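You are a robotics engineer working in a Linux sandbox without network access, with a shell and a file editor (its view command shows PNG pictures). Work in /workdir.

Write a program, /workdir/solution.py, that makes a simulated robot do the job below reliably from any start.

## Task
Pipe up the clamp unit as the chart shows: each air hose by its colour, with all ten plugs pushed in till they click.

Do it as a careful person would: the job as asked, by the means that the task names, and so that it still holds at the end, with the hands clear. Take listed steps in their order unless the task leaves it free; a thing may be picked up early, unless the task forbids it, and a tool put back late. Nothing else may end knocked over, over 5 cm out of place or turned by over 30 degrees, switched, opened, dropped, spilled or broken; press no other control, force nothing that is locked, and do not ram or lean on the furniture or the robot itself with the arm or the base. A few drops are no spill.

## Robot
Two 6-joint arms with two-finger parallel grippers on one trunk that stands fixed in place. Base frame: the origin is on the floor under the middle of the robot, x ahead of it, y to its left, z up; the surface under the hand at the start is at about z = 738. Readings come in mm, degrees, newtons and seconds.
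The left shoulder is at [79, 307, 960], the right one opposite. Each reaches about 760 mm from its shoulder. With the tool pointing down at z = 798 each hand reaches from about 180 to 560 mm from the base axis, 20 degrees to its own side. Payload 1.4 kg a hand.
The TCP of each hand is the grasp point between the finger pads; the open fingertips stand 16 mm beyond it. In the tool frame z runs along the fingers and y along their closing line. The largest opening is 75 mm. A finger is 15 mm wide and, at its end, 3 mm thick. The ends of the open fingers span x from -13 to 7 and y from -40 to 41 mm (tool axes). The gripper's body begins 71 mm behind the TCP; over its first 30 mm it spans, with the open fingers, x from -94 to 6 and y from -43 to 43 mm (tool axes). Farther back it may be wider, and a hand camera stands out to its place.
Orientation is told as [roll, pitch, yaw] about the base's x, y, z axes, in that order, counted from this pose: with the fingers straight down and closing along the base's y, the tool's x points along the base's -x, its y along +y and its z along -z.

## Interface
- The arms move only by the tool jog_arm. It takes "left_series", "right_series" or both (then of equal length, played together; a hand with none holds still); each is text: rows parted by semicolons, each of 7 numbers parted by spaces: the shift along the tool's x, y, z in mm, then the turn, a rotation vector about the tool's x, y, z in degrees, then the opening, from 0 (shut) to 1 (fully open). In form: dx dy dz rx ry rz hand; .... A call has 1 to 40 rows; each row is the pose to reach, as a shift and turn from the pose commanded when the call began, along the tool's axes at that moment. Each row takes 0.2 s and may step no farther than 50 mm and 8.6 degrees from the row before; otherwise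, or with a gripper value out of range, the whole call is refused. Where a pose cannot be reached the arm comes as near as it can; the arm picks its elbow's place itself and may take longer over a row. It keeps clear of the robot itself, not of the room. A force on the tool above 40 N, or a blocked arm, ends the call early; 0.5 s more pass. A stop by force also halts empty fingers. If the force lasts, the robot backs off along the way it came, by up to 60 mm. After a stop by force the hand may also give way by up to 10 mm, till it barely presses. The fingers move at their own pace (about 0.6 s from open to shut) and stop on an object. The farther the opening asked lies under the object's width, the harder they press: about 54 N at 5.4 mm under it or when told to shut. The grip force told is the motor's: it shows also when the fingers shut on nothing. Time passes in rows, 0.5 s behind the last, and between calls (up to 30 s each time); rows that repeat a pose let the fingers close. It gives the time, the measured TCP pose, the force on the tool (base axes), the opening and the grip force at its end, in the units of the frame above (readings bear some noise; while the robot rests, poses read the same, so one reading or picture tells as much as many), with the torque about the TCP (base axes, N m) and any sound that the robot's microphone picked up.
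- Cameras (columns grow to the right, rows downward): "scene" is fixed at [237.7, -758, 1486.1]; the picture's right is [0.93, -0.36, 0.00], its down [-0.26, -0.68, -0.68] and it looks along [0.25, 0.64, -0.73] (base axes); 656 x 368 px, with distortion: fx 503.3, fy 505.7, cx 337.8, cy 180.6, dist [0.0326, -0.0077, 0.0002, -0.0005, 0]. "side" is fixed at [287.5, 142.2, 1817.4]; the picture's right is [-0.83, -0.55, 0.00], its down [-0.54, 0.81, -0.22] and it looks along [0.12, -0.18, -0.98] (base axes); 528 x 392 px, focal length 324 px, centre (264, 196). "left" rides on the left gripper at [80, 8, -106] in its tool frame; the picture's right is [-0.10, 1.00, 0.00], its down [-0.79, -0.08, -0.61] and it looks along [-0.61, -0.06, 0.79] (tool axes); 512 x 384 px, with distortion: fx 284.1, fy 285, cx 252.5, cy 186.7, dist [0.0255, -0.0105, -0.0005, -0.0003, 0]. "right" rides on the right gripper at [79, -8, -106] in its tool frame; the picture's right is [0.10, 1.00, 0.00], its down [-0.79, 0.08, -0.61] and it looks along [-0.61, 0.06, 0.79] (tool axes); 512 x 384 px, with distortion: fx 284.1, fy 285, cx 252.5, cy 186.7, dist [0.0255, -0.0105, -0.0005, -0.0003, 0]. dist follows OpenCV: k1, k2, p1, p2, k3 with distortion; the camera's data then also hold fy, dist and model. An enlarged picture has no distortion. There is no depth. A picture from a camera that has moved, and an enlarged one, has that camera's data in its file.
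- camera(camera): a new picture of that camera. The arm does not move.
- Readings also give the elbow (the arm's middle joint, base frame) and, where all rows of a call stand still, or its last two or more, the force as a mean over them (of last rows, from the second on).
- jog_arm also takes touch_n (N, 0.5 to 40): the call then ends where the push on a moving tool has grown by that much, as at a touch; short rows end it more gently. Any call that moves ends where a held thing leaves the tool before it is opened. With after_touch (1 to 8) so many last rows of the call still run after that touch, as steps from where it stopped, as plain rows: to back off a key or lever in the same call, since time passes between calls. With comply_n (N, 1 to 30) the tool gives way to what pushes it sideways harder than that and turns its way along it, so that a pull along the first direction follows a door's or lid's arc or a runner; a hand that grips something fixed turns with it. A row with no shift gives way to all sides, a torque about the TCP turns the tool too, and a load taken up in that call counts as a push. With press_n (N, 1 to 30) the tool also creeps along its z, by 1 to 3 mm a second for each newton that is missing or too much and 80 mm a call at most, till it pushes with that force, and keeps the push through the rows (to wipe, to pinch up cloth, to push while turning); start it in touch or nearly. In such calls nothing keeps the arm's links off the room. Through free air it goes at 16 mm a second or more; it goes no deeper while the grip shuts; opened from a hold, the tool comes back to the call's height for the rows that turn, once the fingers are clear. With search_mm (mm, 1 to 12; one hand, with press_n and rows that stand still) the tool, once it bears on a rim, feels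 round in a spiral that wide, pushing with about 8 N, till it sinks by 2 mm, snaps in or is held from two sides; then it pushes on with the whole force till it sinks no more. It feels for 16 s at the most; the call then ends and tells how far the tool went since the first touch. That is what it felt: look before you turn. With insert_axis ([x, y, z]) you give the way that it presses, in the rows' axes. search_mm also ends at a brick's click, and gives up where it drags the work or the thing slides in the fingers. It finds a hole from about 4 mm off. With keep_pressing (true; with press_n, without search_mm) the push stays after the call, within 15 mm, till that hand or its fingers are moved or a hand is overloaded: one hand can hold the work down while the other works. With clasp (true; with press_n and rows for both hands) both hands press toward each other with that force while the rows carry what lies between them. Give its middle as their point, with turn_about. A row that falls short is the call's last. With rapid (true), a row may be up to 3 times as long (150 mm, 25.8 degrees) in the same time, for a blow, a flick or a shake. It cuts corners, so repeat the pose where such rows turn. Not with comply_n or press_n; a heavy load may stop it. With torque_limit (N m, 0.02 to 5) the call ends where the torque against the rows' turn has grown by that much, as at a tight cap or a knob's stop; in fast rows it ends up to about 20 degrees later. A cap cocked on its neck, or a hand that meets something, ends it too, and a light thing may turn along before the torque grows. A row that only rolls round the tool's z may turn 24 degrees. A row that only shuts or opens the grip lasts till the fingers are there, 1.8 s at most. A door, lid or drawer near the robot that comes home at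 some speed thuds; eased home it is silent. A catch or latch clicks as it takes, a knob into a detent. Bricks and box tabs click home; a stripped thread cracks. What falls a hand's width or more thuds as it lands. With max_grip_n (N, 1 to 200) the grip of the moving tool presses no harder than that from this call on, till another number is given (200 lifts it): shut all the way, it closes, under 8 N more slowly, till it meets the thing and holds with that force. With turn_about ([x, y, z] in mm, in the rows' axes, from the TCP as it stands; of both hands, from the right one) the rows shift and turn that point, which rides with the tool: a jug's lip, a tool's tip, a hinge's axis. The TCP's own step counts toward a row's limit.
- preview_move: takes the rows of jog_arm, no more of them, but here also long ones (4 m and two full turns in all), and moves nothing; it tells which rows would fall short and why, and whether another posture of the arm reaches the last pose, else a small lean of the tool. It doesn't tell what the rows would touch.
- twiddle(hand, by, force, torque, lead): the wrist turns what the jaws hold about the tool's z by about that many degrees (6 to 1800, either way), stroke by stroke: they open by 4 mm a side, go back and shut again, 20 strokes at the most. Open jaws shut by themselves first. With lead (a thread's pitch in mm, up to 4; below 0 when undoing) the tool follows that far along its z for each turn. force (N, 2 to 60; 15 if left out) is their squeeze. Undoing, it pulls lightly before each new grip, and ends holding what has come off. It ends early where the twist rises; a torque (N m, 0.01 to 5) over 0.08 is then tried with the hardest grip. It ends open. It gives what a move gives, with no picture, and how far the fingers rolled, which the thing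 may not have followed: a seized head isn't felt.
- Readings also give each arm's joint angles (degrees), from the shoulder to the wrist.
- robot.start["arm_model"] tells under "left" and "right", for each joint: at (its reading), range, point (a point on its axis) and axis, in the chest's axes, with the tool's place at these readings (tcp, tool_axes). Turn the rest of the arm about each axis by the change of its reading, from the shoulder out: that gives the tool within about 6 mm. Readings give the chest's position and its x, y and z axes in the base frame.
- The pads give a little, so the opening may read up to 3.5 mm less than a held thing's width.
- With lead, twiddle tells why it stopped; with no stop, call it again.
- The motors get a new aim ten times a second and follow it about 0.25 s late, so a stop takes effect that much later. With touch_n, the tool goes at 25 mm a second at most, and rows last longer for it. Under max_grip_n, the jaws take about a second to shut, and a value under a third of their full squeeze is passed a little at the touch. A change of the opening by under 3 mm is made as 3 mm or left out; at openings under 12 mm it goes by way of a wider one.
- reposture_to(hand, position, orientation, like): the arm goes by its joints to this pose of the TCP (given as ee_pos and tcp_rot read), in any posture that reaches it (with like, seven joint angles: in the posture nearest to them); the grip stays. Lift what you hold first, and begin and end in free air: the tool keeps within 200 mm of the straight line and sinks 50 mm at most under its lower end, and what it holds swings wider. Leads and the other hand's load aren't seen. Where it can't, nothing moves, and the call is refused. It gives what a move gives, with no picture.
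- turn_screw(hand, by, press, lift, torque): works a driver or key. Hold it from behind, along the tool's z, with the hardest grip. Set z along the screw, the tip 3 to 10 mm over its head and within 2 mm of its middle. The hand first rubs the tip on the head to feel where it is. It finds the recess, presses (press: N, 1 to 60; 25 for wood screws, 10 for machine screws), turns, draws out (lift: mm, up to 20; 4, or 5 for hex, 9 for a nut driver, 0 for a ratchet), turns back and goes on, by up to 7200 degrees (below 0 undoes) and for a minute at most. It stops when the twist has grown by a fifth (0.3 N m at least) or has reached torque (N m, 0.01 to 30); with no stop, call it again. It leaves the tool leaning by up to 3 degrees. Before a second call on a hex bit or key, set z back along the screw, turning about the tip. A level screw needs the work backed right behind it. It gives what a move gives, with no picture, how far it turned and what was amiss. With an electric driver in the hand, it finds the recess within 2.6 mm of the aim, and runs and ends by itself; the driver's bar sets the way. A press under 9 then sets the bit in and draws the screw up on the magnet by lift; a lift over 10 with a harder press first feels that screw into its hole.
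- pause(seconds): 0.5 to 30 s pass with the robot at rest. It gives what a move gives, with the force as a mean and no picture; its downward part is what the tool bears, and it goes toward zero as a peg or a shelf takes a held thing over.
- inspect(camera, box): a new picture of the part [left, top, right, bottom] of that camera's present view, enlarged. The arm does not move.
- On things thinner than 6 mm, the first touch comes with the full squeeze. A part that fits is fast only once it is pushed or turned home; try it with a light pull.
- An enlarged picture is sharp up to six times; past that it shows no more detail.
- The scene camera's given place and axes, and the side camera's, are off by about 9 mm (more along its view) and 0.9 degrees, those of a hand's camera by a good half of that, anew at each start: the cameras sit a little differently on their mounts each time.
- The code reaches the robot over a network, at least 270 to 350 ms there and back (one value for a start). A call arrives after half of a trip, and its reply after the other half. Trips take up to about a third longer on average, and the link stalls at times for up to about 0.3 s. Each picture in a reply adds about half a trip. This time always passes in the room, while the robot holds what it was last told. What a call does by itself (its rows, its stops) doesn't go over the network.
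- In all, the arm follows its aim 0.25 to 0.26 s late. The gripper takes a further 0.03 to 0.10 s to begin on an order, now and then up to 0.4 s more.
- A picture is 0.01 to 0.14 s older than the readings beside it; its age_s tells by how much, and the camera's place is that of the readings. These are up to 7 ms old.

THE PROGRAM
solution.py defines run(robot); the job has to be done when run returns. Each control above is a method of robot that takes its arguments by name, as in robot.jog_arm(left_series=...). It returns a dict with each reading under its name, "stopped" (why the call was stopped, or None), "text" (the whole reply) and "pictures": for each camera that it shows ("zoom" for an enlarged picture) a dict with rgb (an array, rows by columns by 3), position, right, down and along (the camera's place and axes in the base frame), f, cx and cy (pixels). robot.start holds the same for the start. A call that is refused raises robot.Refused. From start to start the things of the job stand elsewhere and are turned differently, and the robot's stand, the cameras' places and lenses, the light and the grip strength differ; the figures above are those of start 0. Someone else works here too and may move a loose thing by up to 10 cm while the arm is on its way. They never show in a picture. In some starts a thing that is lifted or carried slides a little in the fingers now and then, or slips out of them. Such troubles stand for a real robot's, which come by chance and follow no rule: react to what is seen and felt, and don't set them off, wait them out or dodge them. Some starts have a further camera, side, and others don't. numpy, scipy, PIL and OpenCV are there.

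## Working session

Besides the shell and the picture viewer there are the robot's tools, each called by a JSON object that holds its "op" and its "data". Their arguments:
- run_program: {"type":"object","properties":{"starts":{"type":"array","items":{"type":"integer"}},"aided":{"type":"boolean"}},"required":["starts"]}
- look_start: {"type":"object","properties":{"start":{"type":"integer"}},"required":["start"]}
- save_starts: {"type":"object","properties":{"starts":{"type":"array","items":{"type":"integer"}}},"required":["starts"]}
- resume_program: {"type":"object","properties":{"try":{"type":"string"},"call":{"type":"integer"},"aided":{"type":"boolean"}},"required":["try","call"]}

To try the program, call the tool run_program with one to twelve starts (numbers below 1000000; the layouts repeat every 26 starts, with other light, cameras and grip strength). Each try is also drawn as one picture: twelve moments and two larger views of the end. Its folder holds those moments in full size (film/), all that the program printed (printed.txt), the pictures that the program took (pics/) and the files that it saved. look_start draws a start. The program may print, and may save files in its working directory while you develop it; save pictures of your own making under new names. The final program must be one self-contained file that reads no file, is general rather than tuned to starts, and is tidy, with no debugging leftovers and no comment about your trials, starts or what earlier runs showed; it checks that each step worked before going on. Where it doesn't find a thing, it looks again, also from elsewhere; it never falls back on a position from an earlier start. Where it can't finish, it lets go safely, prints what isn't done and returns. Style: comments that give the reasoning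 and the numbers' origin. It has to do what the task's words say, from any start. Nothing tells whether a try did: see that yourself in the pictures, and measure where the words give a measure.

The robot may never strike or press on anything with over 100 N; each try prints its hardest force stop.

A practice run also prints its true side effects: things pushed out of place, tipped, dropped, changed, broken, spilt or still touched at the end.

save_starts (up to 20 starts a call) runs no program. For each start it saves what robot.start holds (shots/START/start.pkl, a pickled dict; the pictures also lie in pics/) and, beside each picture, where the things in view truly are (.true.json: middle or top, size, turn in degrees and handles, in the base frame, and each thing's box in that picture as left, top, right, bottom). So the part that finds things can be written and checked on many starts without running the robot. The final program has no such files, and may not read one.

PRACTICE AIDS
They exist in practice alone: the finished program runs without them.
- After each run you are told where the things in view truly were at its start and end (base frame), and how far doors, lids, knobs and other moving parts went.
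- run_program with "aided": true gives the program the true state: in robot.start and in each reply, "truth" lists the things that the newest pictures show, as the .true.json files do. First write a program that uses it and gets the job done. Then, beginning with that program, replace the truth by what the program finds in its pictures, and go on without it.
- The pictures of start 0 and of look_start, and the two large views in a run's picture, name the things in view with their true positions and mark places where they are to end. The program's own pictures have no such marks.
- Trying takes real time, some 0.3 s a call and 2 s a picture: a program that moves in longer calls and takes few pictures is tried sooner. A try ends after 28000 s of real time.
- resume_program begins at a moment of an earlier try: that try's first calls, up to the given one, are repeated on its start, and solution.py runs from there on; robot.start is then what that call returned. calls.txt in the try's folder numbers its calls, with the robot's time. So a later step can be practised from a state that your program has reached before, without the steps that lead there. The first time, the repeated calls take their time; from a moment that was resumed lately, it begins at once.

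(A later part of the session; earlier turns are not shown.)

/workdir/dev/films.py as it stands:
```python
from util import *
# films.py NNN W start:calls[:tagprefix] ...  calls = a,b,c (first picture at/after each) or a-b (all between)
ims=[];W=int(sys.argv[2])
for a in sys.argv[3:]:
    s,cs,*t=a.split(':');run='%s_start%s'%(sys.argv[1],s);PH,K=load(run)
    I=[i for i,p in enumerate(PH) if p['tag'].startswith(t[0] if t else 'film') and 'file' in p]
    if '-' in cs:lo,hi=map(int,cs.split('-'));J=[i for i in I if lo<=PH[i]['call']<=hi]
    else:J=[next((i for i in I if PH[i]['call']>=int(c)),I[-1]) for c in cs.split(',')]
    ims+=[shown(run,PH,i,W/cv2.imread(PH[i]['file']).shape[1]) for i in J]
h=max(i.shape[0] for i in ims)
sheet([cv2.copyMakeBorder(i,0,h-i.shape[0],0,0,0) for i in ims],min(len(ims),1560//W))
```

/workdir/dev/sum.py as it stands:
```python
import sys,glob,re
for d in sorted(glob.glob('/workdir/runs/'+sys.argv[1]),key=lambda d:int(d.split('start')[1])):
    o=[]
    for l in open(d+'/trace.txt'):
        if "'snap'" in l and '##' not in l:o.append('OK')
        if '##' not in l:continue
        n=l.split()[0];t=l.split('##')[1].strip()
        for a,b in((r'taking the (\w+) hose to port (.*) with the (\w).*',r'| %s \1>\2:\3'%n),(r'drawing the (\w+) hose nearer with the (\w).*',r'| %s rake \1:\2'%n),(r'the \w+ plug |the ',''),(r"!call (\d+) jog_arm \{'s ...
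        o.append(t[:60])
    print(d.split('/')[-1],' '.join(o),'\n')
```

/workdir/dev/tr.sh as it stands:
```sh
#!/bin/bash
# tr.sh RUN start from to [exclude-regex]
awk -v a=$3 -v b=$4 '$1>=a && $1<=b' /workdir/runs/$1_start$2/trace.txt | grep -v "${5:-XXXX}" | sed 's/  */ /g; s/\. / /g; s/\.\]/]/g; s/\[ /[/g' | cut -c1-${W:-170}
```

{"op": "run_program", "data": {"starts": [509,511,537,512,518,527,547,571,565,528,530,534]}}

```text
start 509: the program ran to its end; ended at 1312 s after 675 calls; force stops 0; side effects: none; picture: runs/046_start509/film.png
truly, at the start (base frame, mm): black air hose middle [517.0, 395.0, 755.0]; black hose plug middle [358.0, 442.0, 761.0], turned 167.0 degrees; black hose plug middle [668.0, 329.0, 757.0], turned 71.0 degrees; blue air hose middle [450.0, 472.0, 754.0]; blue hose plug middle [299.0, 542.0, 757.0], turned 69.0 degrees; blue hose plug middle [603.0, 408.0, 757.0], turned 81.0 degrees; red air hose middle [554.0, 457.0, 754.0]; red hose plug middle [420.0, 555.0, 757.0], turned 44.0 degrees; red hose plug middle [688.0, 359.0, 757.0], turned 43.0 degrees; yellow air hose middle [489.0, 539.0, 754.0]; yellow hose plug middle [355.0, 637.0, 757.0], turned 61.0 degrees; yellow hose plug middle [620.0, 436.0, 757.0], turned 58.0 degrees; green air hose middle [628.0, 458.0, 754.0]; green hose plug middle [510.0, 575.0, 757.0], turned 44.0 degrees; green hose plug middle [742.0, 338.0, 757.0], turned 41.0 degrees; bronze element middle [18.0, 644.0, 770.0], turned -34.0 degrees
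truly, at the end (base frame, mm): black air hose middle [405.0, 332.0, 886.0]; black hose plug middle [415.0, 374.0, 794.0], turned -123.0 degrees; black hose plug middle [396.0, 283.0, 794.0], turned -96.0 degrees; blue air hose middle [274.0, 401.0, 877.0]; blue hose plug middle [319.0, 334.0, 794.0], turned 178.0 degrees; blue hose plug middle [243.0, 476.0, 794.0], turned 34.0 degrees; red air hose middle [339.0, 371.0, 883.0]; red hose plug middle [357.0, 308.0, 794.0], turned 64.0 degrees; red hose plug middle [325.0, 421.0, 794.0], turned 68.0 degrees; yellow air hose middle [492.0, 267.0, 884.0]; yellow hose plug middle [434.0, 257.0, 794.0], turned 41.0 degrees; yellow hose plug middle [549.0, 270.0, 794.0], turned 34.0 degrees; green air hose middle [553.0, 226.0, 879.0]; green hose plug middle [472.0, 231.0, 794.0], turned 69.0 degrees; green hose plug middle [632.0, 214.0, 794.0], turned 41.0 degrees
seated 10 sim 1279 cpu 227 real 2140 pics 357

start 511: the program ran to its end; ended at 1909 s after 988 calls; force stops 0; side effects: none; picture: runs/046_start511/film.png
truly, at the start (base frame, mm): black air hose middle [660.0, 36.0, 752.0]; black hose plug middle [564.0, 171.0, 755.0], turned 27.0 degrees; black hose plug middle [757.0, -99.0, 755.0], turned 22.0 degrees; blue air hose middle [627.0, 125.0, 752.0]; blue hose plug middle [531.0, 260.0, 755.0], turned 84.0 degrees; blue hose plug middle [723.0, -11.0, 755.0], turned 51.0 degrees; red air hose middle [675.0, 95.0, 754.0]; red hose plug middle [554.0, 209.0, 756.0], turned -41.0 degrees; red hose plug middle [785.0, -28.0, 755.0], turned 51.0 degrees; yellow air hose middle [609.0, 219.0, 752.0]; yellow hose plug middle [493.0, 338.0, 755.0], turned 41.0 degrees; yellow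 hose plug middle [725.0, 100.0, 755.0], turned 39.0 degrees; green air hose middle [752.0, 151.0, 752.0]; green hose plug middle [659.0, 288.0, 755.0], turned 25.0 degrees; green hose plug middle [845.0, 13.0, 755.0], turned 21.0 degrees; bronze element middle [261.0, 464.0, 769.0], turned -54.0 degrees
truly, at the end (base frame, mm): black air hose middle [662.0, 38.0, 752.0]; black hose plug middle [563.0, 172.0, 755.0], turned 36.0 degrees; black hose plug middle [763.0, -93.0, 755.0], turned 38.0 degrees; blue air hose middle [626.0, 124.0, 752.0]; blue hose plug middle [531.0, 260.0, 755.0], turned 37.0 degrees; blue hose plug middle [723.0, -11.0, 755.0], turned 37.0 degrees; red air hose middle [670.0, 90.0, 754.0]; red hose plug middle [554.0, 209.0, 756.0], turned -43.0 degrees; red hose plug middle [786.0, -28.0, 755.0], turned 47.0 degrees; yellow air hose middle [593.0, 208.0, 752.0]; yellow hose plug middle [493.0, 340.0, 755.0], turned 38.0 degrees; yellow hose plug middle [693.0, 76.0, 755.0], turned 38.0 degrees; green air hose middle [526.0, -150.0, 776.0]; green hose plug middle [508.0, -227.0, 677.0], turned -94.0 degrees; green hose plug middle [548.0, -78.0, 795.0], turned -54.0 degrees; bronze element middle [261.0, 464.0, 769.0], turned -54.0 degrees
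^^^^^^^^^^^^^^^^^^^^^^^^^^^^^^^^^^^^^
KeyboardInterrupt: time is up
seated 0 sim 1903 cpu 309 real 3301 pics 564

start 537: the program ran to its end; ended at 1656 s after 812 calls; force stops 0; side effects: ah green hose a is still touched; ah green hose is still touched; picture: runs/046_start537/film.png
truly, at the start (base frame, mm): black air hose middle [660.0, 36.0, 752.0]; black hose plug middle [564.0, 171.0, 755.0], turned 27.0 degrees; black hose plug middle [757.0, -99.0, 755.0], turned 22.0 degrees; blue air hose middle [627.0, 125.0, 752.0]; blue hose plug middle [531.0, 260.0, 755.0], turned 84.0 degrees; blue hose plug middle [723.0, -11.0, 755.0], turned 51.0 degrees; red air hose middle [675.0, 95.0, 753.0]; red hose plug middle [554.0, 209.0, 755.0], turned -41.0 degrees; red hose plug middle [785.0, -28.0, 755.0], turned 51.0 degrees; yellow air hose middle [609.0, 219.0, 752.0]; yellow hose plug middle [493.0, 338.0, 755.0], turned 41.0 degrees; yellow hose plug middle [725.0, 100.0, 755.0], turned 39.0 degrees; green air hose middle [752.0, 151.0, 752.0]; green hose plug middle [659.0, 288.0, 755.0], turned 25.0 degrees; green hose plug middle [845.0, 13.0, 755.0], turned 21.0 degrees; bronze element middle [261.0, 464.0, 768.0], turned -54.0 degrees
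truly, at the end (base frame, mm): black air hose middle [676.0, 49.0, 752.0]; black hose plug middle [564.0, 170.0, 755.0], turned 38.0 degrees; black hose plug middle [806.0, -53.0, 755.0], turned 58.0 degrees; blue air hose middle [630.0, 127.0, 752.0]; blue hose plug middle [531.0, 260.0, 755.0], turned 36.0 degrees; blue hose plug middle [742.0, 6.0, 755.0], turned 47.0 degrees; red air hose middle [672.0, 92.0, 753.0]; red hose plug middle [554.0, 209.0, 755.0], turned -43.0 degrees; red hose plug middle [791.0, -24.0, 755.0], turned 48.0 degrees; yellow air hose middle [593.0, 210.0, 752.0]; yellow hose plug middle [491.0, 342.0, 755.0], turned 39.0 degrees; yellow hose plug middle [695.0, 79.0, 755.0], turned 39.0 degrees; green air hose middle [555.0, -141.0, 821.0]; green hose plug middle [567.0, -94.0, 846.0], turned -130.0 degrees; green hose plug middle [642.0, -161.0, 760.0], turned -103.0 degrees; bronze element middle [261.0, 464.0, 768.0], turned -54.0 degrees
^^^^^^^^^^^^^^^^^^^^^^^^^^^^^^^^^^^^^
KeyboardInterrupt: time is up
seated 0 sim 1656 cpu 317 real 3301 pics 456

start 512: the program ran to its end; ended at 1294 s after 633 calls; force stops 0; side effects: none; picture: runs/046_start512/film.png
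truly, at the start (base frame, mm): black air hose middle [498.0, -435.0, 751.0]; black hose plug middle [583.0, -292.0, 755.0], turned -22.0 degrees; black hose plug middle [402.0, -570.0, 755.0], turned -33.0 degrees; blue air hose middle [583.0, -352.0, 751.0]; blue hose plug middle [671.0, -211.0, 755.0], turned -34.0 degrees; blue hose plug middle [492.0, -491.0, 755.0], turned -31.0 degrees; red air hose middle [563.0, -424.0, 751.0]; red hose plug middle [667.0, -294.0, 755.0], turned -49.0 degrees; red hose plug middle [459.0, -553.0, 755.0], turned -50.0 degrees; yellow air hose middle [631.0, -420.0, 751.0]; yellow hose plug middle [739.0, -293.0, 755.0], turned -47.0 degrees; yellow hose plug middle [523.0, -545.0, 755.0], turned -50.0 degrees; green air hose middle [701.0, -385.0, 751.0]; green hose plug middle [794.0, -248.0, 755.0], turned -44.0 degrees; green hose plug middle [607.0, -522.0, 755.0], turned -47.0 degrees
truly, at the end (base frame, mm): black air hose middle [448.0, -303.0, 883.0]; black hose plug middle [492.0, -311.0, 792.0], turned 163.0 degrees; black hose plug middle [401.0, -288.0, 792.0], turned 129.0 degrees; blue air hose middle [528.0, -177.0, 877.0]; blue hose plug middle [599.0, -142.0, 792.0], turned 58.0 degrees; blue hose plug middle [455.0, -213.0, 792.0], turned 146.0 degrees; red air hose middle [489.0, -241.0, 881.0]; red hose plug middle [541.0, -223.0, 792.0], turned 178.0 degrees; red hose plug middle [428.0, -251.0, 792.0], turned 124.0 degrees; yellow air hose middle [382.0, -391.0, 880.0]; yellow hose plug middle [382.0, -442.0, 792.0], turned 83.0 degrees; yellow hose plug middle [374.0, -325.0, 792.0], turned 149.0 degrees; green air hose middle [339.0, -444.0, 877.0]; green hose plug middle [324.0, -522.0, 792.0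], turned 85.0 degrees; green hose plug middle [347.0, -363.0, 792.0], turned 113.0 degrees
seated 10 sim 1258 cpu 250 real 2316 pics 324

start 518: the program ran to its end; ended at 1356 s after 704 calls; force stops 0; side effects: none; picture: runs/046_start518/film.png
truly, at the start (base frame, mm): black air hose middle [550.0, -469.0, 785.0]; black hose plug middle [615.0, -572.0, 860.0], turned -44.0 degrees; black hose plug middle [405.0, -416.0, 762.0], turned -143.0 degrees; blue air hose middle [546.0, -315.0, 759.0]; blue hose plug middle [605.0, -159.0, 757.0], turned -109.0 degrees; blue hose plug middle [493.0, -471.0, 759.0], turned -111.0 degrees; red air hose middle [389.0, -512.0, 754.0]; red hose plug middle [529.0, -423.0, 757.0], turned 32.0 degrees; red hose plug middle [249.0, -602.0, 757.0], turned -47.0 degrees; yellow air hose middle [539.0, -467.0, 754.0]; yellow hose plug middle [659.0, -353.0, 757.0], turned -52.0 degrees; yellow hose plug middle [418.0, -582.0, 757.0], turned -54.0 degrees; green air hose middle [453.0, -592.0, 754.0]; green hose plug middle [576.0, -481.0, 757.0], turned -57.0 degrees; green hose plug middle [330.0, -704.0, 757.0], turned -61.0 degrees
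truly, at the end (base frame, mm): black air hose middle [348.0, -352.0, 886.0]; black hose plug middle [311.0, -330.0, 795.0], turned 168.0 degrees; black hose plug middle [396.0, -369.0, 794.0], turned 25.0 degrees; blue air hose middle [455.0, -249.0, 879.0]; blue hose plug middle [532.0, -223.0, 795.0], turned 149.0 degrees; blue hose plug middle [377.0, -267.0, 795.0], turned 113.0 degrees; red air hose middle [403.0, -299.0, 884.0]; red hose plug middle [460.0, -292.0, 794.0], turned 150.0 degrees; red hose plug middle [344.0, -299.0, 794.0], turned 115.0 degrees; yellow air hose middle [271.0, -423.0, 884.0]; yellow hose plug middle [278.0, -362.0, 795.0], turned -99.0 degrees; yellow hose plug middle [265.0, -478.0, 795.0], turned -62.0 degrees; green air hose middle [221.0, -472.0, 878.0]; green hose plug middle [244.0, -394.0, 794.0], turned -111.0 degrees; green hose plug middle [192.0, -547.0, 794.0], turned -177.0 degrees
seated 10 sim 1323 cpu 256 real 2509 pics 370

start 527: the program ran to its end; ended at 1380 s after 683 calls; force stops 0; side effects: none; picture: runs/046_start527/film.png
truly, at the start (base frame, mm): black air hose middle [458.0, -379.0, 765.0]; black hose plug middle [481.0, -216.0, 768.0], turned -65.0 degrees; black hose plug middle [406.0, -535.0, 752.0], turned -114.0 degrees; blue air hose middle [587.0, -303.0, 750.0]; blue hose plug middle [685.0, -170.0, 752.0], turned -32.0 degrees; blue hose plug middle [526.0, -453.0, 758.0], turned 63.0 degrees; red air hose middle [518.0, -363.0, 761.0]; red hose plug middle [448.0, -229.0, 778.0], turned 40.0 degrees; red hose plug middle [484.0, -508.0, 753.0], turned 148.0 degrees; yellow air hose middle [590.0, -410.0, 748.0]; yellow hose plug middle [691.0, -279.0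, 752.0], turned -30.0 degrees; yellow hose plug middle [483.0, -537.0, 752.0], turned -35.0 degrees; green air hose middle [569.0, -480.0, 748.0]; green hose plug middle [685.0, -361.0, 752.0], turned -44.0 degrees; green hose plug middle [453.0, -599.0, 752.0], turned -35.0 degrees
truly, at the end (base frame, mm): black air hose middle [461.0, -257.0, 880.0]; black hose plug middle [502.0, -270.0, 789.0], turned 145.0 degrees; black hose plug middle [413.0, -240.0, 789.0], turned 157.0 degrees; blue air hose middle [549.0, -137.0, 874.0]; blue hose plug middle [623.0, -110.0, 789.0], turned 114.0 degrees; blue hose plug middle [473.0, -169.0, 789.0], turned 156.0 degrees; red air hose middle [501.0, -201.0, 878.0]; red hose plug middle [558.0, -186.0, 789.0], turned -97.0 degrees; red hose plug middle [443.0, -205.0, 789.0], turned 36.0 degrees; yellow air hose middle [383.0, -341.0, 878.0]; yellow hose plug middle [383.0, -391.0, 789.0], turned 159.0 degrees; yellow hose plug middle [383.0, -275.0, 789.0], turned 102.0 degrees; green air hose middle [338.0, -389.0, 873.0]; green hose plug middle [317.0, -467.0, 789.0], turned 101.0 degrees; green hose plug middle [353.0, -309.0, 789.0], turned 108.0 degrees
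seated 10 sim 1347 cpu 257 real 2479 pics 363

start 547: the program ran to its end; ended at 1760 s after 890 calls; force stops 0; side effects: ah green hose a is still touched; ah green hose is still touched; picture: runs/046_start547/film.png
truly, at the start (base frame, mm): black air hose middle [476.0, -430.0, 753.0]; black hose plug middle [583.0, -303.0, 756.0], turned -50.0 degrees; black hose plug middle [370.0, -557.0, 756.0], turned -53.0 degrees; blue air hose middle [570.0, -345.0, 753.0]; blue hose plug middle [674.0, -216.0, 756.0], turned -48.0 degrees; blue hose plug middle [466.0, -475.0, 756.0], turned -49.0 degrees; red air hose middle [521.0, -484.0, 753.0]; red hose plug middle [615.0, -347.0, 756.0], turned -45.0 degrees; red hose plug middle [426.0, -620.0, 756.0], turned -46.0 degrees; yellow air hose middle [592.0, -419.0, 753.0]; yellow hose plug middle [684.0, -281.0, 756.0], turned -40.0 degrees; yellow hose plug middle [499.0, -556.0, 756.0], turned -43.0 degrees; green air hose middle [587.0, -493.0, 753.0]; green hose plug middle [693.0, -366.0, 756.0], turned -52.0 degrees; green hose plug middle [480.0, -620.0, 756.0], turned -58.0 degrees; hose chart middle [699.0, -572.0, 881.0], turned -127.0 degrees
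truly, at the end (base frame, mm): black air hose middle [429.0, -295.0, 885.0]; black hose plug middle [472.0, -307.0, 794.0], turned 134.0 degrees; black hose plug middle [382.0, -277.0, 794.0], turned 125.0 degrees; blue air hose middle [518.0, -172.0, 878.0]; blue hose plug middle [590.0, -146.0, 794.0], turned 77.0 degrees; blue hose plug middle [441.0, -207.0, 794.0], turned 140.0 degrees; red air hose middle [471.0, -237.0, 883.0]; red hose plug middle [527.0, -222.0, 794.0], turned 152.0 degrees; red hose plug middle [411.0, -242.0, 794.0], turned 135.0 degrees; yellow air hose middle [352.0, -374.0, 884.0]; yellow hose plug middle [353.0, -429.0, 794.0], turned 75.0 degrees; yellow hose plug middle [353.0, -313.0, 794.0], turned 148.0 degrees; green air hose middle [248.0, -409.0, 845.0]; green hose plug middle [327.0, -346.0, 812.0], turned 144.0 degrees; green hose plug middle [154.0, -506.0, 763.0], turned -62.0 degrees; hose chart middle [699.0, -572.0, 881.0], turned -127.0 degrees
^^^^^^^^^^^^^^^^^^^^^^^^^^^^^^^^^^^^^
KeyboardInterrupt: time is up
seated 8 sim 1760 cpu 301 real 3302 pics 450

start 571: the program ran to its end; ended at 1683 s after 874 calls; force stops 0; side effects: ah blue hose a is still touched; picture: runs/046_start571/film.png
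truly, at the start (base frame, mm): black air hose middle [459.0, -495.0, 751.0]; black hose plug middle [555.0, -359.0, 754.0], turned -45.0 degrees; black hose plug middle [364.0, -630.0, 754.0], turned -48.0 degrees; blue air hose middle [556.0, -413.0, 751.0]; blue hose plug middle [653.0, -279.0, 754.0], turned -45.0 degrees; blue hose plug middle [459.0, -548.0, 754.0], turned -46.0 degrees; red air hose middle [532.0, -483.0, 751.0]; red hose plug middle [636.0, -354.0, 754.0], turned -49.0 degrees; red hose plug middle [426.0, -611.0, 754.0], turned -50.0 degrees; yellow air hose middle [609.0, -418.0, 751.0]; yellow hose plug middle [702.0, -280.0, 754.0], turned -40.0 degrees; yellow hose plug middle [515.0, -555.0, 754.0], turned -43.0 degrees; green air hose middle [565.0, -537.0, 751.0]; green hose plug middle [684.0, -421.0, 754.0], turned -55.0 degrees; green hose plug middle [446.0, -653.0, 754.0], turned -59.0 degrees
truly, at the end (base frame, mm): black air hose middle [422.0, -344.0, 882.0]; black hose plug middle [467.0, -354.0, 792.0], turned 164.0 degrees; black hose plug middle [378.0, -324.0, 791.0], turned 122.0 degrees; blue air hose middle [521.0, -221.0, 873.0]; blue hose plug middle [587.0, -193.0, 791.0], turned -119.0 degrees; blue hose plug middle [438.0, -254.0, 792.0], turned -156.0 degrees; red air hose middle [466.0, -286.0, 880.0]; red hose plug middle [523.0, -270.0, 791.0], turned 172.0 degrees; red hose plug middle [407.0, -289.0, 791.0], turned 110.0 degrees; yellow air hose middle [613.0, -420.0, 751.0]; yellow hose plug middle [701.0, -280.0, 754.0], turned -33.0 degrees; yellow hose plug middle [529.0, -564.0, 754.0], turned -29.0 degrees; green air hose middle [570.0, -542.0, 751.0]; green hose plug middle [685.0, -422.0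, 754.0], turned -39.0 degrees; green hose plug middle [446.0, -652.0, 754.0], turned -49.0 degrees; bronze element middle [778.0, 12.0, 767.0], turned -130.0 degrees
^^^^^^^^^^^^^^^^^^^^^^^^^^^^^^^^^^^^^
KeyboardInterrupt: time is up
seated 5 sim 1683 cpu 331 real 3304 pics 493

start 565: the program ran to its end; ended at 1446 s after 709 calls; force stops 0; side effects: none; picture: runs/046_start565/film.png
truly, at the start (base frame, mm): black air hose middle [389.0, 5.0, 743.0]; black hose plug middle [368.0, 170.0, 746.0], turned -2.0 degrees; black hose plug middle [409.0, -159.0, 746.0], turned -6.0 degrees; blue air hose middle [401.0, 69.0, 743.0]; blue hose plug middle [378.0, 233.0, 746.0], turned -1.0 degrees; blue hose plug middle [424.0, -95.0, 746.0], turned -2.0 degrees; red air hose middle [452.0, -35.0, 743.0]; red hose plug middle [451.0, 131.0, 746.0], turned -9.0 degrees; red hose plug middle [452.0, -201.0, 746.0], turned -9.0 degrees; yellow air hose middle [483.0, 111.0, 743.0]; yellow hose plug middle [477.0, 276.0, 746.0], turned 10.0 degrees; yellow hose plug middle [485.0, -56.0, 746.0], turned 2.0 degrees; green air hose middle [527.0, -26.0, 746.0]; green hose plug middle [521.0, 140.0, 746.0], turned -176.0 degrees; green hose plug middle [532.0, -192.0, 746.0], turned -3.0 degrees; hose chart middle [658.0, 98.0, 871.0], turned -81.0 degrees
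truly, at the end (base frame, mm): black air hose middle [267.0, 48.0, 875.0]; black hose plug middle [308.0, 65.0, 783.0], turned -148.0 degrees; black hose plug middle [227.0, 17.0, 784.0], turned -78.0 degrees; blue air hose middle [247.0, 179.0, 867.0]; blue hose plug middle [214.0, 109.0, 784.0], turned -111.0 degrees; blue hose plug middle [267.0, 261.0, 783.0], turned 74.0 degrees; red air hose middle [246.0, 117.0, 872.0]; red hose plug middle [281.0, 162.0, 783.0], turned -165.0 degrees; red hose plug middle [220.0, 63.0, 783.0], turned -60.0 degrees; yellow air hose middle [276.0, -46.0, 867.0]; yellow hose plug middle [322.0, -104.0, 784.0], turned 161.0 degrees; yellow hose plug middle [234.0, -28.0, 783.0], turned -55.0 degrees; green air hose middle [294.0, -131.0, 866.0]; green hose plug middle [337.0, -204.0, 783.0], turned 141.0 degrees; green hose plug middle [241.0, -74.0, 784.0], turned -24.0 degrees; bronze element middle [239.0, 540.0, 759.0], turned -81.0 degrees
seated 10 sim 1414 cpu 274 real 2725 pics 372

start 528: the program ran to its end; ended at 1659 s after 786 calls; force stops 1, the hardest at 62 N; side effects: none; picture: runs/046_start528/film.png
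truly, at the start (base frame, mm): black air hose middle [633.0, -211.0, 754.0]; black hose plug middle [666.0, -48.0, 757.0], turned -21.0 degrees; black hose plug middle [599.0, -373.0, 757.0], turned -25.0 degrees; blue air hose middle [706.0, 17.0, 754.0]; blue hose plug middle [727.0, 182.0, 757.0], turned -16.0 degrees; blue hose plug middle [685.0, -148.0, 757.0], turned -17.0 degrees; red air hose middle [703.0, -180.0, 754.0]; red hose plug middle [726.0, -16.0, 757.0], turned -18.0 degrees; red hose plug middle [679.0, -345.0, 757.0], turned -19.0 degrees; yellow air hose middle [774.0, -40.0, 754.0]; yellow hose plug middle [802.0, 123.0, 757.0], turned -16.0 degrees; yellow hose plug middle [745.0, -204.0, 757.0], turned -19.0 degrees; green air hose middle [740.0, -110.0, 754.0]; green hose plug middle [765.0, 54.0, 757.0], turned -18.0 degrees; green hose plug middle [715.0, -274.0, 757.0], turned -22.0 degrees; bronze element middle [682.0, 410.0, 770.0], turned -101.0 degrees
truly, at the end (base frame, mm): black air hose middle [544.0, -68.0, 885.0]; black hose plug middle [587.0, -61.0, 794.0], turned -25.0 degrees; black hose plug middle [495.0, -78.0, 794.0], turned -18.0 degrees; blue air hose middle [575.0, 65.0, 876.0]; blue hose plug middle [513.0, 12.0, 794.0], turned -57.0 degrees; blue hose plug middle [615.0, 138.0, 795.0], turned 96.0 degrees; red air hose middle [554.0, -1.0, 883.0]; red hose plug middle [595.0, 40.0, 794.0], turned -143.0 degrees; red hose plug middle [504.0, -33.0, 795.0], turned 175.0 degrees; yellow air hose middle [518.0, -168.0, 884.0]; yellow hose plug middle [543.0, -225.0, 794.0], turned 76.0 degrees; yellow hose plug middle [486.0, -123.0, 794.0], turned -167.0 degrees; green air hose middle [512.0, -244.0,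 877.0]; green hose plug middle [523.0, -323.0, 794.0], turned 46.0 degrees; green hose plug middle [477.0, -169.0, 794.0], turned -131.0 degrees
seated 10 sim 1628 cpu 416 real 2915 pics 410

start 530: the program ran to its end; ended at 1908 s after 999 calls; force stops 0; side effects: none; picture: runs/046_start530/film.png
truly, at the start (base frame, mm): black air hose middle [434.0, -201.0, 744.0]; black hose plug middle [479.0, -42.0, 747.0], turned -23.0 degrees; black hose plug middle [389.0, -361.0, 747.0], turned 149.0 degrees; blue air hose middle [471.0, -274.0, 744.0]; blue hose plug middle [481.0, -108.0, 747.0], turned -5.0 degrees; blue hose plug middle [463.0, -440.0, 747.0], turned -3.0 degrees; red air hose middle [478.0, -199.0, 749.0]; red hose plug middle [535.0, -44.0, 747.0], turned -18.0 degrees; red hose plug middle [390.0, -337.0, 762.0], turned 95.0 degrees; yellow air hose middle [542.0, -157.0, 744.0]; yellow hose plug middle [573.0, 6.0, 747.0], turned -17.0 degrees; yellow hose plug middle [511.0, -321.0, 747.0], turned -20.0 degrees; green air hose middle [547.0, -315.0, 744.0]; green hose plug middle [582.0, -153.0, 747.0], turned -22.0 degrees; green hose plug middle [512.0, -477.0, 747.0], turned -25.0 degrees; bronze element middle [502.0, 338.0, 760.0], turned -105.0 degrees
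truly, at the end (base frame, mm): black air hose middle [334.0, -139.0, 874.0]; black hose plug middle [285.0, -138.0, 785.0], turned 163.0 degrees; black hose plug middle [379.0, -126.0, 785.0], turned 146.0 degrees; blue air hose middle [499.0, -262.0, 744.0]; blue hose plug middle [483.0, -98.0, 747.0], turned 11.0 degrees; blue hose plug middle [494.0, -428.0, 747.0], turned -5.0 degrees; red air hose middle [345.0, -61.0, 874.0]; red hose plug middle [392.0, -26.0, 784.0], turned -36.0 degrees; red hose plug middle [297.0, -93.0, 784.0], turned 57.0 degrees; yellow air hose middle [298.0, -234.0, 874.0]; yellow hose plug middle [274.0, -182.0, 784.0], turned -21.0 degrees; yellow hose plug middle [324.0, -288.0, 784.0], turned -96.0 degrees; green air hose middle [276.0, -313.0, 862.0]; green hose plug middle [299.0, -384.0, 784.0], turned 138.0 degrees; green hose plug middle [262.0, -227.0, 785.0], turned -113.0 degrees
^^^^^^^^^^^^^^^^^^^^^^^^^^^^^^^^^^^^^
KeyboardInterrupt: time is up
seated 8 sim 1904 cpu 441 real 3304 pics 585

start 534: the program ran to its end; ended at 1367 s after 683 calls; force stops 0; side effects: none; picture: runs/046_start534/film.png
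truly, at the start (base frame, mm): black air hose middle [507.0, -332.0, 764.0]; black hose plug middle [529.0, -171.0, 758.0], turned -90.0 degrees; black hose plug middle [442.0, -482.0, 753.0], turned -119.0 degrees; blue air hose middle [582.0, -287.0, 750.0]; blue hose plug middle [659.0, -141.0, 753.0], turned -23.0 degrees; blue hose plug middle [493.0, -428.0, 753.0], turned -31.0 degrees; red air hose middle [601.0, -382.0, 752.0]; red hose plug middle [755.0, -328.0, 753.0], turned -167.0 degrees; red hose plug middle [472.0, -482.0, 753.0], turned -145.0 degrees; yellow air hose middle [636.0, -330.0, 750.0]; yellow hose plug middle [722.0, -188.0, 753.0], turned -26.0 degrees; yellow hose plug middle [543.0, -468.0, 753.0], turned -26.0 degrees; green air hose middle [539.0, -492.0, 750.0]; green hose plug middle [671.0, -392.0, 753.0], turned -62.0 degrees; green hose plug middle [406.0, -592.0, 753.0], turned -66.0 degrees
truly, at the end (base frame, mm): black air hose middle [471.0, -241.0, 881.0]; black hose plug middle [514.0, -251.0, 790.0], turned 155.0 degrees; black hose plug middle [424.0, -224.0, 790.0], turned 131.0 degrees; blue air hose middle [557.0, -121.0, 875.0]; blue hose plug middle [629.0, -88.0, 791.0], turned 130.0 degrees; blue hose plug middle [481.0, -152.0, 790.0], turned 138.0 degrees; red air hose middle [513.0, -181.0, 879.0]; red hose plug middle [567.0, -166.0, 790.0], turned 149.0 degrees; red hose plug middle [453.0, -188.0, 790.0], turned 163.0 degrees; yellow air hose middle [402.0, -319.0, 879.0]; yellow hose plug middle [398.0, -376.0, 790.0], turned 137.0 degrees; yellow hose plug middle [395.0, -259.0, 790.0], turned 138.0 degrees; green air hose middle [355.0, -377.0, 874.0]; green hose plug middle [335.0, -454.0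, 790.0], turned 79.0 degrees; green hose plug middle [366.0, -295.0, 790.0], turned 124.0 degrees
seated 10 sim 1332 cpu 248 real 2341 pics 365
```

```bash
cd /workdir/dev; cat > s.sh <<'E'
#!/bin/bash
python3 sum.py "$1" | sed 's/shifting \([a-z]*\) hose with \(.\)[a-z]* arm/| shift \1:\2/g; s/no plug is found within reach/NOPLUG/g' | grep . | cut -c1-${2:-1100}
E
chmod +x s.sh; ./s.sh '046_*'
```

```text
046_start509 | 54 red>2:l OK | 108 red>CB:l OK | 153 blue>1:l OK beginning blue hose afresh | 220 blue>1:l pop@231 OK | 289 blue>CA:l OK | 339 black>P:l OK | 398 black>OUT:l OK | shift green:l | 468 green>4:l OK | 521 green>FB:l OK | 568 yellow>3:l OK | 616 yellow>FA:l OK all ten plugs have clicked in 
046_start511 | 64 rake green:l | shift green:l | 112 green>4:l OK | shift green:r beginning green hose afresh | 224 green>4:r pop@245 OK beginning green hose afresh | 390 green>4:r fingers do not get round green plug | 450 green>4:r is not seen where it was | 504 green>4:l pop@520 no room for left arm to lift hose | shift green:l | 576 green>4:l OK beginning green hose afresh | 663 green>4:r pop@682 something keeps from port 4 OK beginning green hose afresh | 885 green>4:r is not seen where it was | 956 green>4:r sticks in its port not done: black into OUT, black into P, red into CB, red int TIME UP 
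046_start512 | 66 red>2:r OK | 123 red>CB:r OK | 172 blue>1:r OK | 232 blue>CA:r OK | 277 black>P:r OK | 330 black>OUT:r OK | 371 yellow>3:r OK | 430 yellow>FA:r OK | shift green:r | 508 green>4:r OK | 565 green>FB:r OK all ten plugs have clicked in 
046_start518 | shift blue:r | 111 blue>1:r OK | 164 blue>CA:r OK | 220 red>2:r OK | 279 red>CB:r OK | 329 yellow>3:r OK | 390 yellow>FA:r OK | 446 green>FB:r OK | 500 green>4:r OK | shift black:r | 579 black>P:r OK | 638 black>OUT:r OK all ten plugs have clicked in 
046_start527 | 70 green>4:r OK | 128 green>FB:r OK | shift blue:r | 209 blue>1:r OK | 271 blue>CA:r OK | 321 red>2:r OK | 382 red>CB:r OK | 438 black>P:r STOP450(held thing left tool; ) black hose does not come up | 468 yellow>3:r OK | 528 yellow>FA:r OK | 573 black>P:r OK | 624 black>OUT:r OK all ten plugs have clicked in 
046_start528 | 65 rake red:r | 82 red>2:r OK | 138 red>CB:l OK | shift blue:r STOP214(force on tool passed i) blue hose does not come up | 266 blue>1:r OK | 318 blue>CA:l OK | 367 rake yellow:r | shift yellow:r | 415 yellow>3:r OK | 476 yellow>FA:r OK | 523 black>P:r OK | shift black:r | 606 black>OUT:r OK | shift green:r | 681 green>4:r OK | 729 green>FB:r OK all ten plugs have clicked in 
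046_start530 | shift green:r | shift green:r | 139 green>4:r STOP150(held thing left tool; ) green hose does not come up | 168 green>4:r STOP179(held thing left tool; ) green hose does not come up | shift yellow:r | 243 green>4:r OK | 303 green>FB:r fingers do not hold green plug: they are 21.3 mm apart | 332 green>FB:r fingers do not hold green plug: they are 0.0 mm apart | 366 green>FB:r fingers do not hold green plug: they are 4.4 mm apart | 395 green>FB:r OK | shift yellow:r | 487 yellow>3:l OK | shift yellow:r | 582 yellow>FA:r OK | shift black:l | shift black:l | 750 black>P:l OK | 809 black>OUT:l OK | shift red:r | 898 red>2:l OK | 960 red>CB:l OK | shift blue:r not done: blue into CA, blue into 1 TIME UP 
046_start534 | 64 green>4:r OK | 123 green>FB:r OK | shift blue:r | 209 blue>1:r OK | 280 blue>CA:r OK | 336 red>2:r OK | 391 red>CB:r OK | 444 black>P:r OK | 501 black>OUT:r OK | 574 yellow>3:r OK | 627 yellow>FA:r OK all ten plugs have clicked in 
046_start537 | 63 rake green:l | shift green:l | 121 green>4:l OK beginning green hose afresh | 305 green>4:r pop@324 OK beginning green hose afresh | 418 green>4:r STOP443(arm was blocked; comma) pop@446 did not click in port 4 OK | shift green:r fingers do not hold green plug: they are 0.0 mm apart | shift green:r is not seen where it was beginning green hose afresh | 677 green>4:r pop@696 OK beginning green hose afresh | 786 green>4:r pop@804 TIME UP 
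046_start547 | 65 blue>1:r OK | 132 blue>CA:r something keeps from port CA has turned too far in fingers something keeps from port CA does not go into port CA | 258 blue>CA:r did not find port CA OK | 428 red>2:r OK | 490 red>CB:r OK | 539 black>P:r OK | 595 black>OUT:r OK | 647 yellow>3:r something keeps from port 3 OK | 725 yellow>FA:r OK | 769 green>4:r cannot be taken as it lies | 784 green>4:r OK beginning green hose afresh | 858 green>4:r pop@869 TIME UP 
046_start565 | 67 blue>1:r fingers do not get round blue plug | 103 blue>1:l OK | shift blue:r | 188 blue>CA:l OK | 244 red>2:r OK | 301 red>CB:r OK | 356 black>P:r OK | 412 black>OUT:l OK | 461 yellow>3:r OK | 551 yellow>FA:l OK | 590 green>4:r OK | 641 green>FB:l OK all ten plugs have clicked in 
046_start571 | 65 red>2:r OK | 126 red>CB:r OK | 192 black>P:r OK | 252 black>OUT:r OK | 303 blue>1:r OK | 371 blue>CA:r something keeps from port CA something keeps from port CA something keeps from port CA does not go into port CA | 475 blue>CA:r is not seen where it was | 499 blue>CA:r something keeps from port CA something keeps from port CA blue hose holds hand back does not go into port CA | shift blue:r beginning blue hose afresh | 607 blue>1:r pop@618 OK | 681 blue>CA:r cannot be set in as it is held | shift blue:l | 731 blue>CA:r cannot be taken as it lies beginning blue hose afresh | 755 blue>1:r pop@769 OK | 842 blue>CA:r OK TIME UP 
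```

```bash
cd /workdir/dev; W=170 ./tr.sh 046 571 370 440 "\[\]" | head -70; python3 films.py 046 390 571:370-475
```

```text
370 724 survey blue ['p[204.6 182.6 21.5] tilt 42 az 9 s0.70']
371 724 choose cost 60/60 op 32 [-3 -0 11.5] [-12 64 67 24 43 -105] [205 183 21] sl 62 h 3 {}
371 724 ## taking the blue hose to port CLAMP A with the right arm
373 744 move go<approach<handle 3 r [-14 56 75 27 42 -108] [198 140 54] err [-1.9 -6 -3.9]
374 744 look #196 p[204.5 182.6 20.3] tilt 42 az 9 s0.92 in tool [-31.3 6.4 -28.4]
375 747 move approach<handle<step 1 r [-12 60 71 24 43 -105] [203 161 41] err [-1.2 -0.9 1.6]
377 747 look #198 p[202.6 184.9 19.9] tilt 42 az 9 s0.92 in tool [-14.9 -0.4 -12.6]
378 751 creep [1.2 2.3 0 -5.2 0 2.2] err [0.6 1.9 3.9]
379 751 look #199 p[202.1 185 19.5] tilt 42 az 9 s0.90 in tool [0.1 -3.4 -3.3]
380 754 creep [0.4 0 0 0.4 1.9 0.6] err [-0.3 -2.3 -1 ]
381 754 look #200 p[202.6 185.2 20.2] tilt 42 az 9 s0.89 in tool [-1.3 2.9 0.1]
383 757 hold #201 [-1.1 0.2 0.9] slant 62.1 y 0.2 s0.75 w16.8
384 760 move raise_hose<set_in<handle 1 r [-11 55 73 24 45 -102] [198 171 73] err [2.1 -1 -4.3]
386 760 hold #203 [-1.1 0.2 0.9] slant 62.1 y 0.1 s0.76 w16.8
387 767 move go<carry<set_in 1 r [-4 74 32 78 32 -90] [82 210 79] err [0.3 -14.5 -20.7]
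388 767 carried CLAMP A side -54 False
389 767 hold #205 [-1.2 0.2 0.9] slant 62.4 y 0.4 s0.71 w16.8
390 771 move enter<set_in<handle 1 r [-4 75 33 75 30 -89] [81 217 69] err [-1.6 -7.3 -7.2]
391 771 hold #206 [-1.3 0.1 0.9] slant 62.6 y 0.3 s0.69 w16.8
391 771 port [0.5 0.5 1.6] f0.69 TIP [-6 6 -0.1] lean [1.6 -1.1] F [-0.5 12.7 0.7]
392 775 creep [0 1.4 -2.8 0 -2.3 0 ] err [1.4 -5.5 -4.9]
393 775 hold #207 [-1.2 0.1 0.9] slant 62.5 y 0.3 s0.70 w16.8
393 775 port [-0 0.7 2 ] f0.77 TIP [-6.1 0.7 -0.1] lean [1.4 -0.1] F [-1.3 5.2 -0.2]
394 778 creep [0 0 0 0 -2.3 -2.1] err [1 -4.1 -2.9]
395 778 hold #208 [-1.3 0.2 0.9] slant 62.7 y 0.3 s0.68 w16.8
395 778 port [-0.4 0.8 2.4] f0.74 TIP [-4.4 -0.1 1.9] lean [0.6 1.7] F [0.5 4 -0.8]
396 782 creep [0 0.8 -1.5 0 -1.7 1.9] err [0.7 -2.9 -5.4]
397 782 hold #209 [-1.3 0.2 0.9] slant 62.8 y 0.2 s0.68 w16.8
397 782 port [-0.7 0.8 2.3] f0.70 TIP [-3.4 -0.5 -0.1] lean [0.3 0.8] F [-2 -1.9 -0.3]
398 785 creep [0 -0.3 0 0 -1.3 -0.4] err [-0.3 -4.1 -5.3]
399 785 hold #210 [-1.4 0.2 0.9] slant 62.7 y 0.3 s0.69 w16.8
399 785 port [-1.3 0.8 2.2] f0.77 TIP [-3.1 1.3 -0.1] lean [-0.1 0.7] F [-0.4 4.4 0.4]
400 789 creep [0 0.4 -1.3 0 -1.2 1 ] err [0.7 -2.7 -5 ]
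401 789 hold #211 [-1.3 0.2 0.9] slant 62.9 y 0.2 s0.69 w16.8
401 789 port [-1 0.6 2.4] f0.69 TIP [-3.8 -0.6 -0.1] lean [0.2 0.9] F [-0.9 -0.9 -0.6]
402 792 creep [0 -0.2 0 0 -1.4 -0.4] err [-0.5 -3.3 -5.6]
403 792 hold #212 [-1.3 0.2 0.9] slant 62.8 y 0.3 s0.70 w16.8
403 792 port [-0.4 1 2.2] f0.75 TIP [-3.3 0.5 0.1] lean [-1.1 0.8] F [1.1 12.2 0.8]
404 796 creep [0.4 0 -1.3 0 0 1.5] err [0.7 -2.1 -1.2]
405 796 hold #213 [-1.3 0.2 0.9] slant 62.9 y 0.2 s0.67 w16.8
405 796 port [-0.4 1 3.1] f0.70 TIP [-2.4 -1.2 3.2] lean [-0.3 1 ] F [-1.4 5.1 -2.3]
406 800 creep [0 0 0 0 -0.9 -0.5] err [0.8 -3.8 -2.5]
407 800 hold #214 [-1.2 0.2 0.9] slant 63.0 y 0.2 s0.67 w16.8
407 800 port [-0.5 1.2 3 ] f0.68 TIP [-4.6 -0.2 2.8] lean [0.3 1.4] F [-1.9 -2.5 -1.7]
408 803 creep [0 0.9 -1.4 0 -1.8 1.3] err [1.1 -3.7 -4.8]
408 803 ## something keeps the blue plug from port CLAMP A
409 806 move lift<pull_out<set_in 1 r [-4 78 25 82 29 -95] [87 216 83] err [-7.3 -10.7 -38.9]
410 806 hold #215 [-1.1 0.2 0.9] slant 62.7 y 0.3 s0.70 w16.8
411 812 move go<carry<set_in 3 r [-4 76 31 78 30 -90] [80 214 76] err [-2.6 -10.3 -23.4]
412 812 carried CLAMP A side -54 False
413 812 hold #217 [-1.1 0.2 1 ] slant 62.6 y 0.3 s0.74 w16.8
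414 816 move enter<set_in<handle 1 r [-4 76 32 76 30 -89] [81 217 71] err [-0.7 -7.3 -5.4]
415 816 hold #218 [-1.5 0.1 1 ] slant 62.7 y 0.5 s0.68 w16.8
415 816 port [0.7 0.4 2.9] f0.69 TIP [-6.8 5.3 0.4] lean [1.9 -0.9] F [-2.4 2.2 -2 ]
416 820 creep [0 1.5 -2.7 0 -2.6 0 ] err [-0.1 -6 -5.9]
417 820 hold #219 [-1.3 0.1 1 ] slant 62.7 y 0.4 s0.69 w16.8
417 820 port [0.1 0.4 2.2] f0.67 TIP [-5.3 2.8 -0.1] lean [1.1 -0.6] F [-0.9 12.7 -0.1]
418 823 creep [0 0.7 -1.7 0 -2 0 ] err [1.7 -5.7 -5 ]
419 823 hold #220 [-1.4 0.2 1 ] slant 62.9 y 0.2 s0.71 w16.8
419 823 port [-1 0.9 2.5] f0.76 TIP [-5.5 0.1 -0.1] lean [0.7 -0.3] F [0.4 13.3 -0.6]
420 827 creep [0 0 0 0 -2.1 -1.4] err [-1.1 -4.2 -5 ]
421 827 hold #221 [-1.4 0.2 1 ] slant 63.1 y 0.2 s0.69 w16.8
421 827 port [0.1 0.4 2.6] f0.65 TIP [-4.4 2.5 -0.1] lean [-0.8 0.4] F [-0.7 -2 -1.2]
422 830 creep [0.5 0.4 -2.2 0 0 1.5] err [-0.6 -2.3 -4.9]
423 830 hold #222 [-1.4 0.2 1 ] slant 63.1 y 0.2 s0.70 w16.8
423 830 port [-0.9 1.1 2.5] f0.66 TIP [-0.6 -0.4 0.6] lean [-0.4 0.4] F [-0.1 12.6 -1.6]
424 834 creep [0 0.5 0 0 0 0 ] err [0.2 -1.7 3.3]
425 836 press 4 True F [-8.6 0.1 5.4] tip z 0.9 lean 0.8
426 836 hold #223 [-1.4 0.2 1 ] slant 63.2 y 0.1 s0.70 w16.8
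426 836 port [0.1 3.3 0.7] f0.51 TIP [-5.7 1.1 0.2] lean [0.6 -0.7] F [-0.2 8.7 5.3]
```

View /workdir/v/a.png

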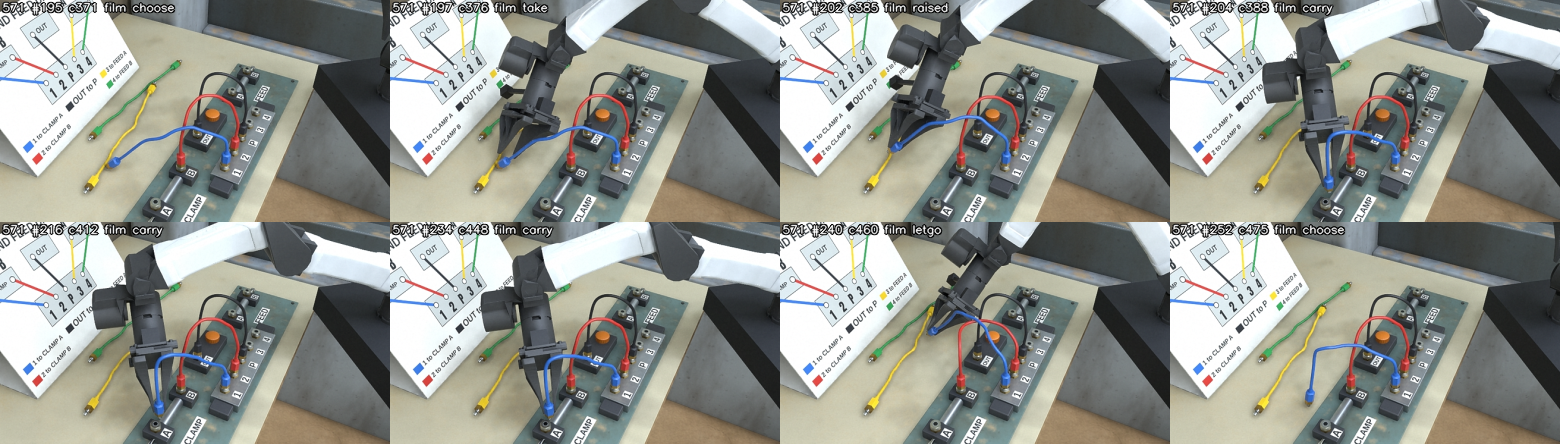

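```bash
cd /workdir/dev; W=200 ./tr.sh 046 528 195 222 "\[\]" | head -40; W=200 ./tr.sh 046 530 139 180 "\[\]\|survey" | head -40;  python3 films.py 046 390 528:195-230 530:139-180
```

```text
201 420 choose cost 236/109 op 38 [-3.8 -4 13.9] [8 76 36 48 77 104] [167 -26 8] sl -108 h 4 {}
201 420 ## shifting the blue hose with the right arm
203 465 move go<approach<handle 1 r [8 67 44 48 77 104] [161 -28 66] err [3.2 -0 5.2]
204 465 look #112 p[168.5 -25.2 5.7] tilt 90 az -98 s0.82 in tool [-49 -6.3 5.2]
205 469 move approach<handle<step 1 r [8 73 37 50 77 104] [165 -24 41] err [-1.1 -0.5 2.5]
207 469 look #114 p[171 -21.4 6.6] tilt 90 az -98 s0.83 in tool [-22.7 -1.5 4.8]
208 473 creep [0.4 2.5 0 -3.9 0 1 ] err [-2.6 -3.7 0.5]
209 473 look #115 p[171.3 -21.5 5.9] tilt 90 az -98 s0.76 in tool [-4.1 -0.6 2.2]
210 476 creep [0.7 0 0 -1 1.8 0.6] err [0.6 -2.2 1.6]
211 476 look #116 p[171.8 -21 7.2] tilt 90 az -97 s0.80 in tool [-3.2 -3.8 1 ]
213 479 hold #117 [-3.4 0.1 -3.2] slant -98.8 y -3.1 s0.68 w15.5
214 483 ## !call 214 jog_arm {'stopped': 'stopped in row 14 (right hand): the force on the tool passed its limit at 62 N (the readings are from after the stop); the commanded pose is now the measured 
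215 484 move raise_hose<handle<step 1 r [9 67 37 51 82 103] [175 -30 91] err [5.5 -8.6 -9.2]
215 484 ## the blue hose does not come up
218 489 move let_go<handle<step 1 r [8 62 38 56 82 102] [164 -37 130] err [-1 0.7 -4 ]
219 494 move go<park<work 1 r [24 -52 122 81 90 -1] [-300 -252 281] err [-2.1 -3.6 2.8]
139 278 choose cost 157/157 op 32 [-3 -0 11.5] [-11 63 70 50 118 -84] [294 -307 8] sl 62 h 3 {'black': ['red'], 'red': ['black'], 'blue': ['red']}
139 278 ## taking the green hose to port 4 with the right arm
141 299 move go<approach<handle 1 r [-10 59 68 56 118 -83] [294 -292 56] err [0.4 -0.4 -2.6]
142 299 look #84 p[295.9 -307.6 8.5] tilt 90 az -90 s0.92 in tool [-35.5 1.5 -10.1]
143 302 move approach<handle<step 1 r [-11 62 68 53 118 -84] [298 -296 37] err [1.9 2.5 2.6]
145 302 look #86 p[295.5 -308.4 8.3] tilt 90 az -90 s0.90 in tool [-17.5 -2.8 -7.1]
146 306 creep [-0.9 2.2 0 -1.5 0 -0.3] err [1.3 1.2 -0.1]
147 306 look #87 p[295.7 -308.1 7.8] tilt 91 az -90 s0.86 in tool [-0.6 -0.6 -1.1]
149 308 hold #88 [-0.4 -0.1 -1.1] slant 62.9 y -0.3 s0.78 w16.9
150 312 ## !call 150 jog_arm {'stopped': 'stopped in row 10 (right hand): the held thing left the tool; the commanded pose is now the measured one'}
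151 313 move raise_hose<set_in<handle 1 r [-11 56 64 64 118 -83] [294 -299 96] err [-2.3 -2.7 -4.4]
151 313 ## the green hose does not come up
154 318 move let_go<handle<step 1 r [-9 55 58 73 118 -81] [291 -283 135] err [-2.8 -0.7 -3.1]
155 322 move go<park<work 1 r [24 -51 122 80 89 -1] [-97 -150 289] err [-1.4 -2.6 0.1]
168 322 choose cost 157/157 op 32 [-3 0 11.5] [-3 63 71 41 62 104] [290 9 8] sl 62 h 3 {'black': ['red'], 'red': ['black'], 'blue': ['red']}
168 322 ## taking the green hose to port 4 with the right arm
170 344 move go<approach<handle 1 r [-4 58 71 47 62 103] [289 -7 55] err [-0.4 -1.1 -3.2]
171 344 look #103 p[290.6 9.8 8.3] tilt 90 az 92 s0.93 in tool [-35 -2.1 -12.1]
172 347 move approach<handle<step 1 r [-3 61 69 45 62 104] [292 -1 37] err [0.6 -1.7 1.7]
174 347 look #105 p[289.1 12.8 7.8] tilt 90 az 92 s0.92 in tool [-17.2 2.5 -8.6]
175 350 creep [1 2.2 0 -2.1 0 0.8] err [1.6 -0.5 -1 ]
176 350 look #106 p[289.1 12.7 7.7] tilt 90 az 92 s0.91 in tool [0.8 0.9 -0.7]
178 353 hold #107 [0.7 -0.1 -0.7] slant 62.7 y -0.1 s0.76 w16.9
179 356 ## !call 179 jog_arm {'stopped': 'stopped in row 10 (right hand): the held thing left the tool; the commanded pose is now the measured one'}
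180 357 move raise_hose<set_in<handle 1 r [-3 55 66 54 62 104] [288 2 95] err [-2.7 1.2 -4.3]
180 357 ## the green hose does not come up
```

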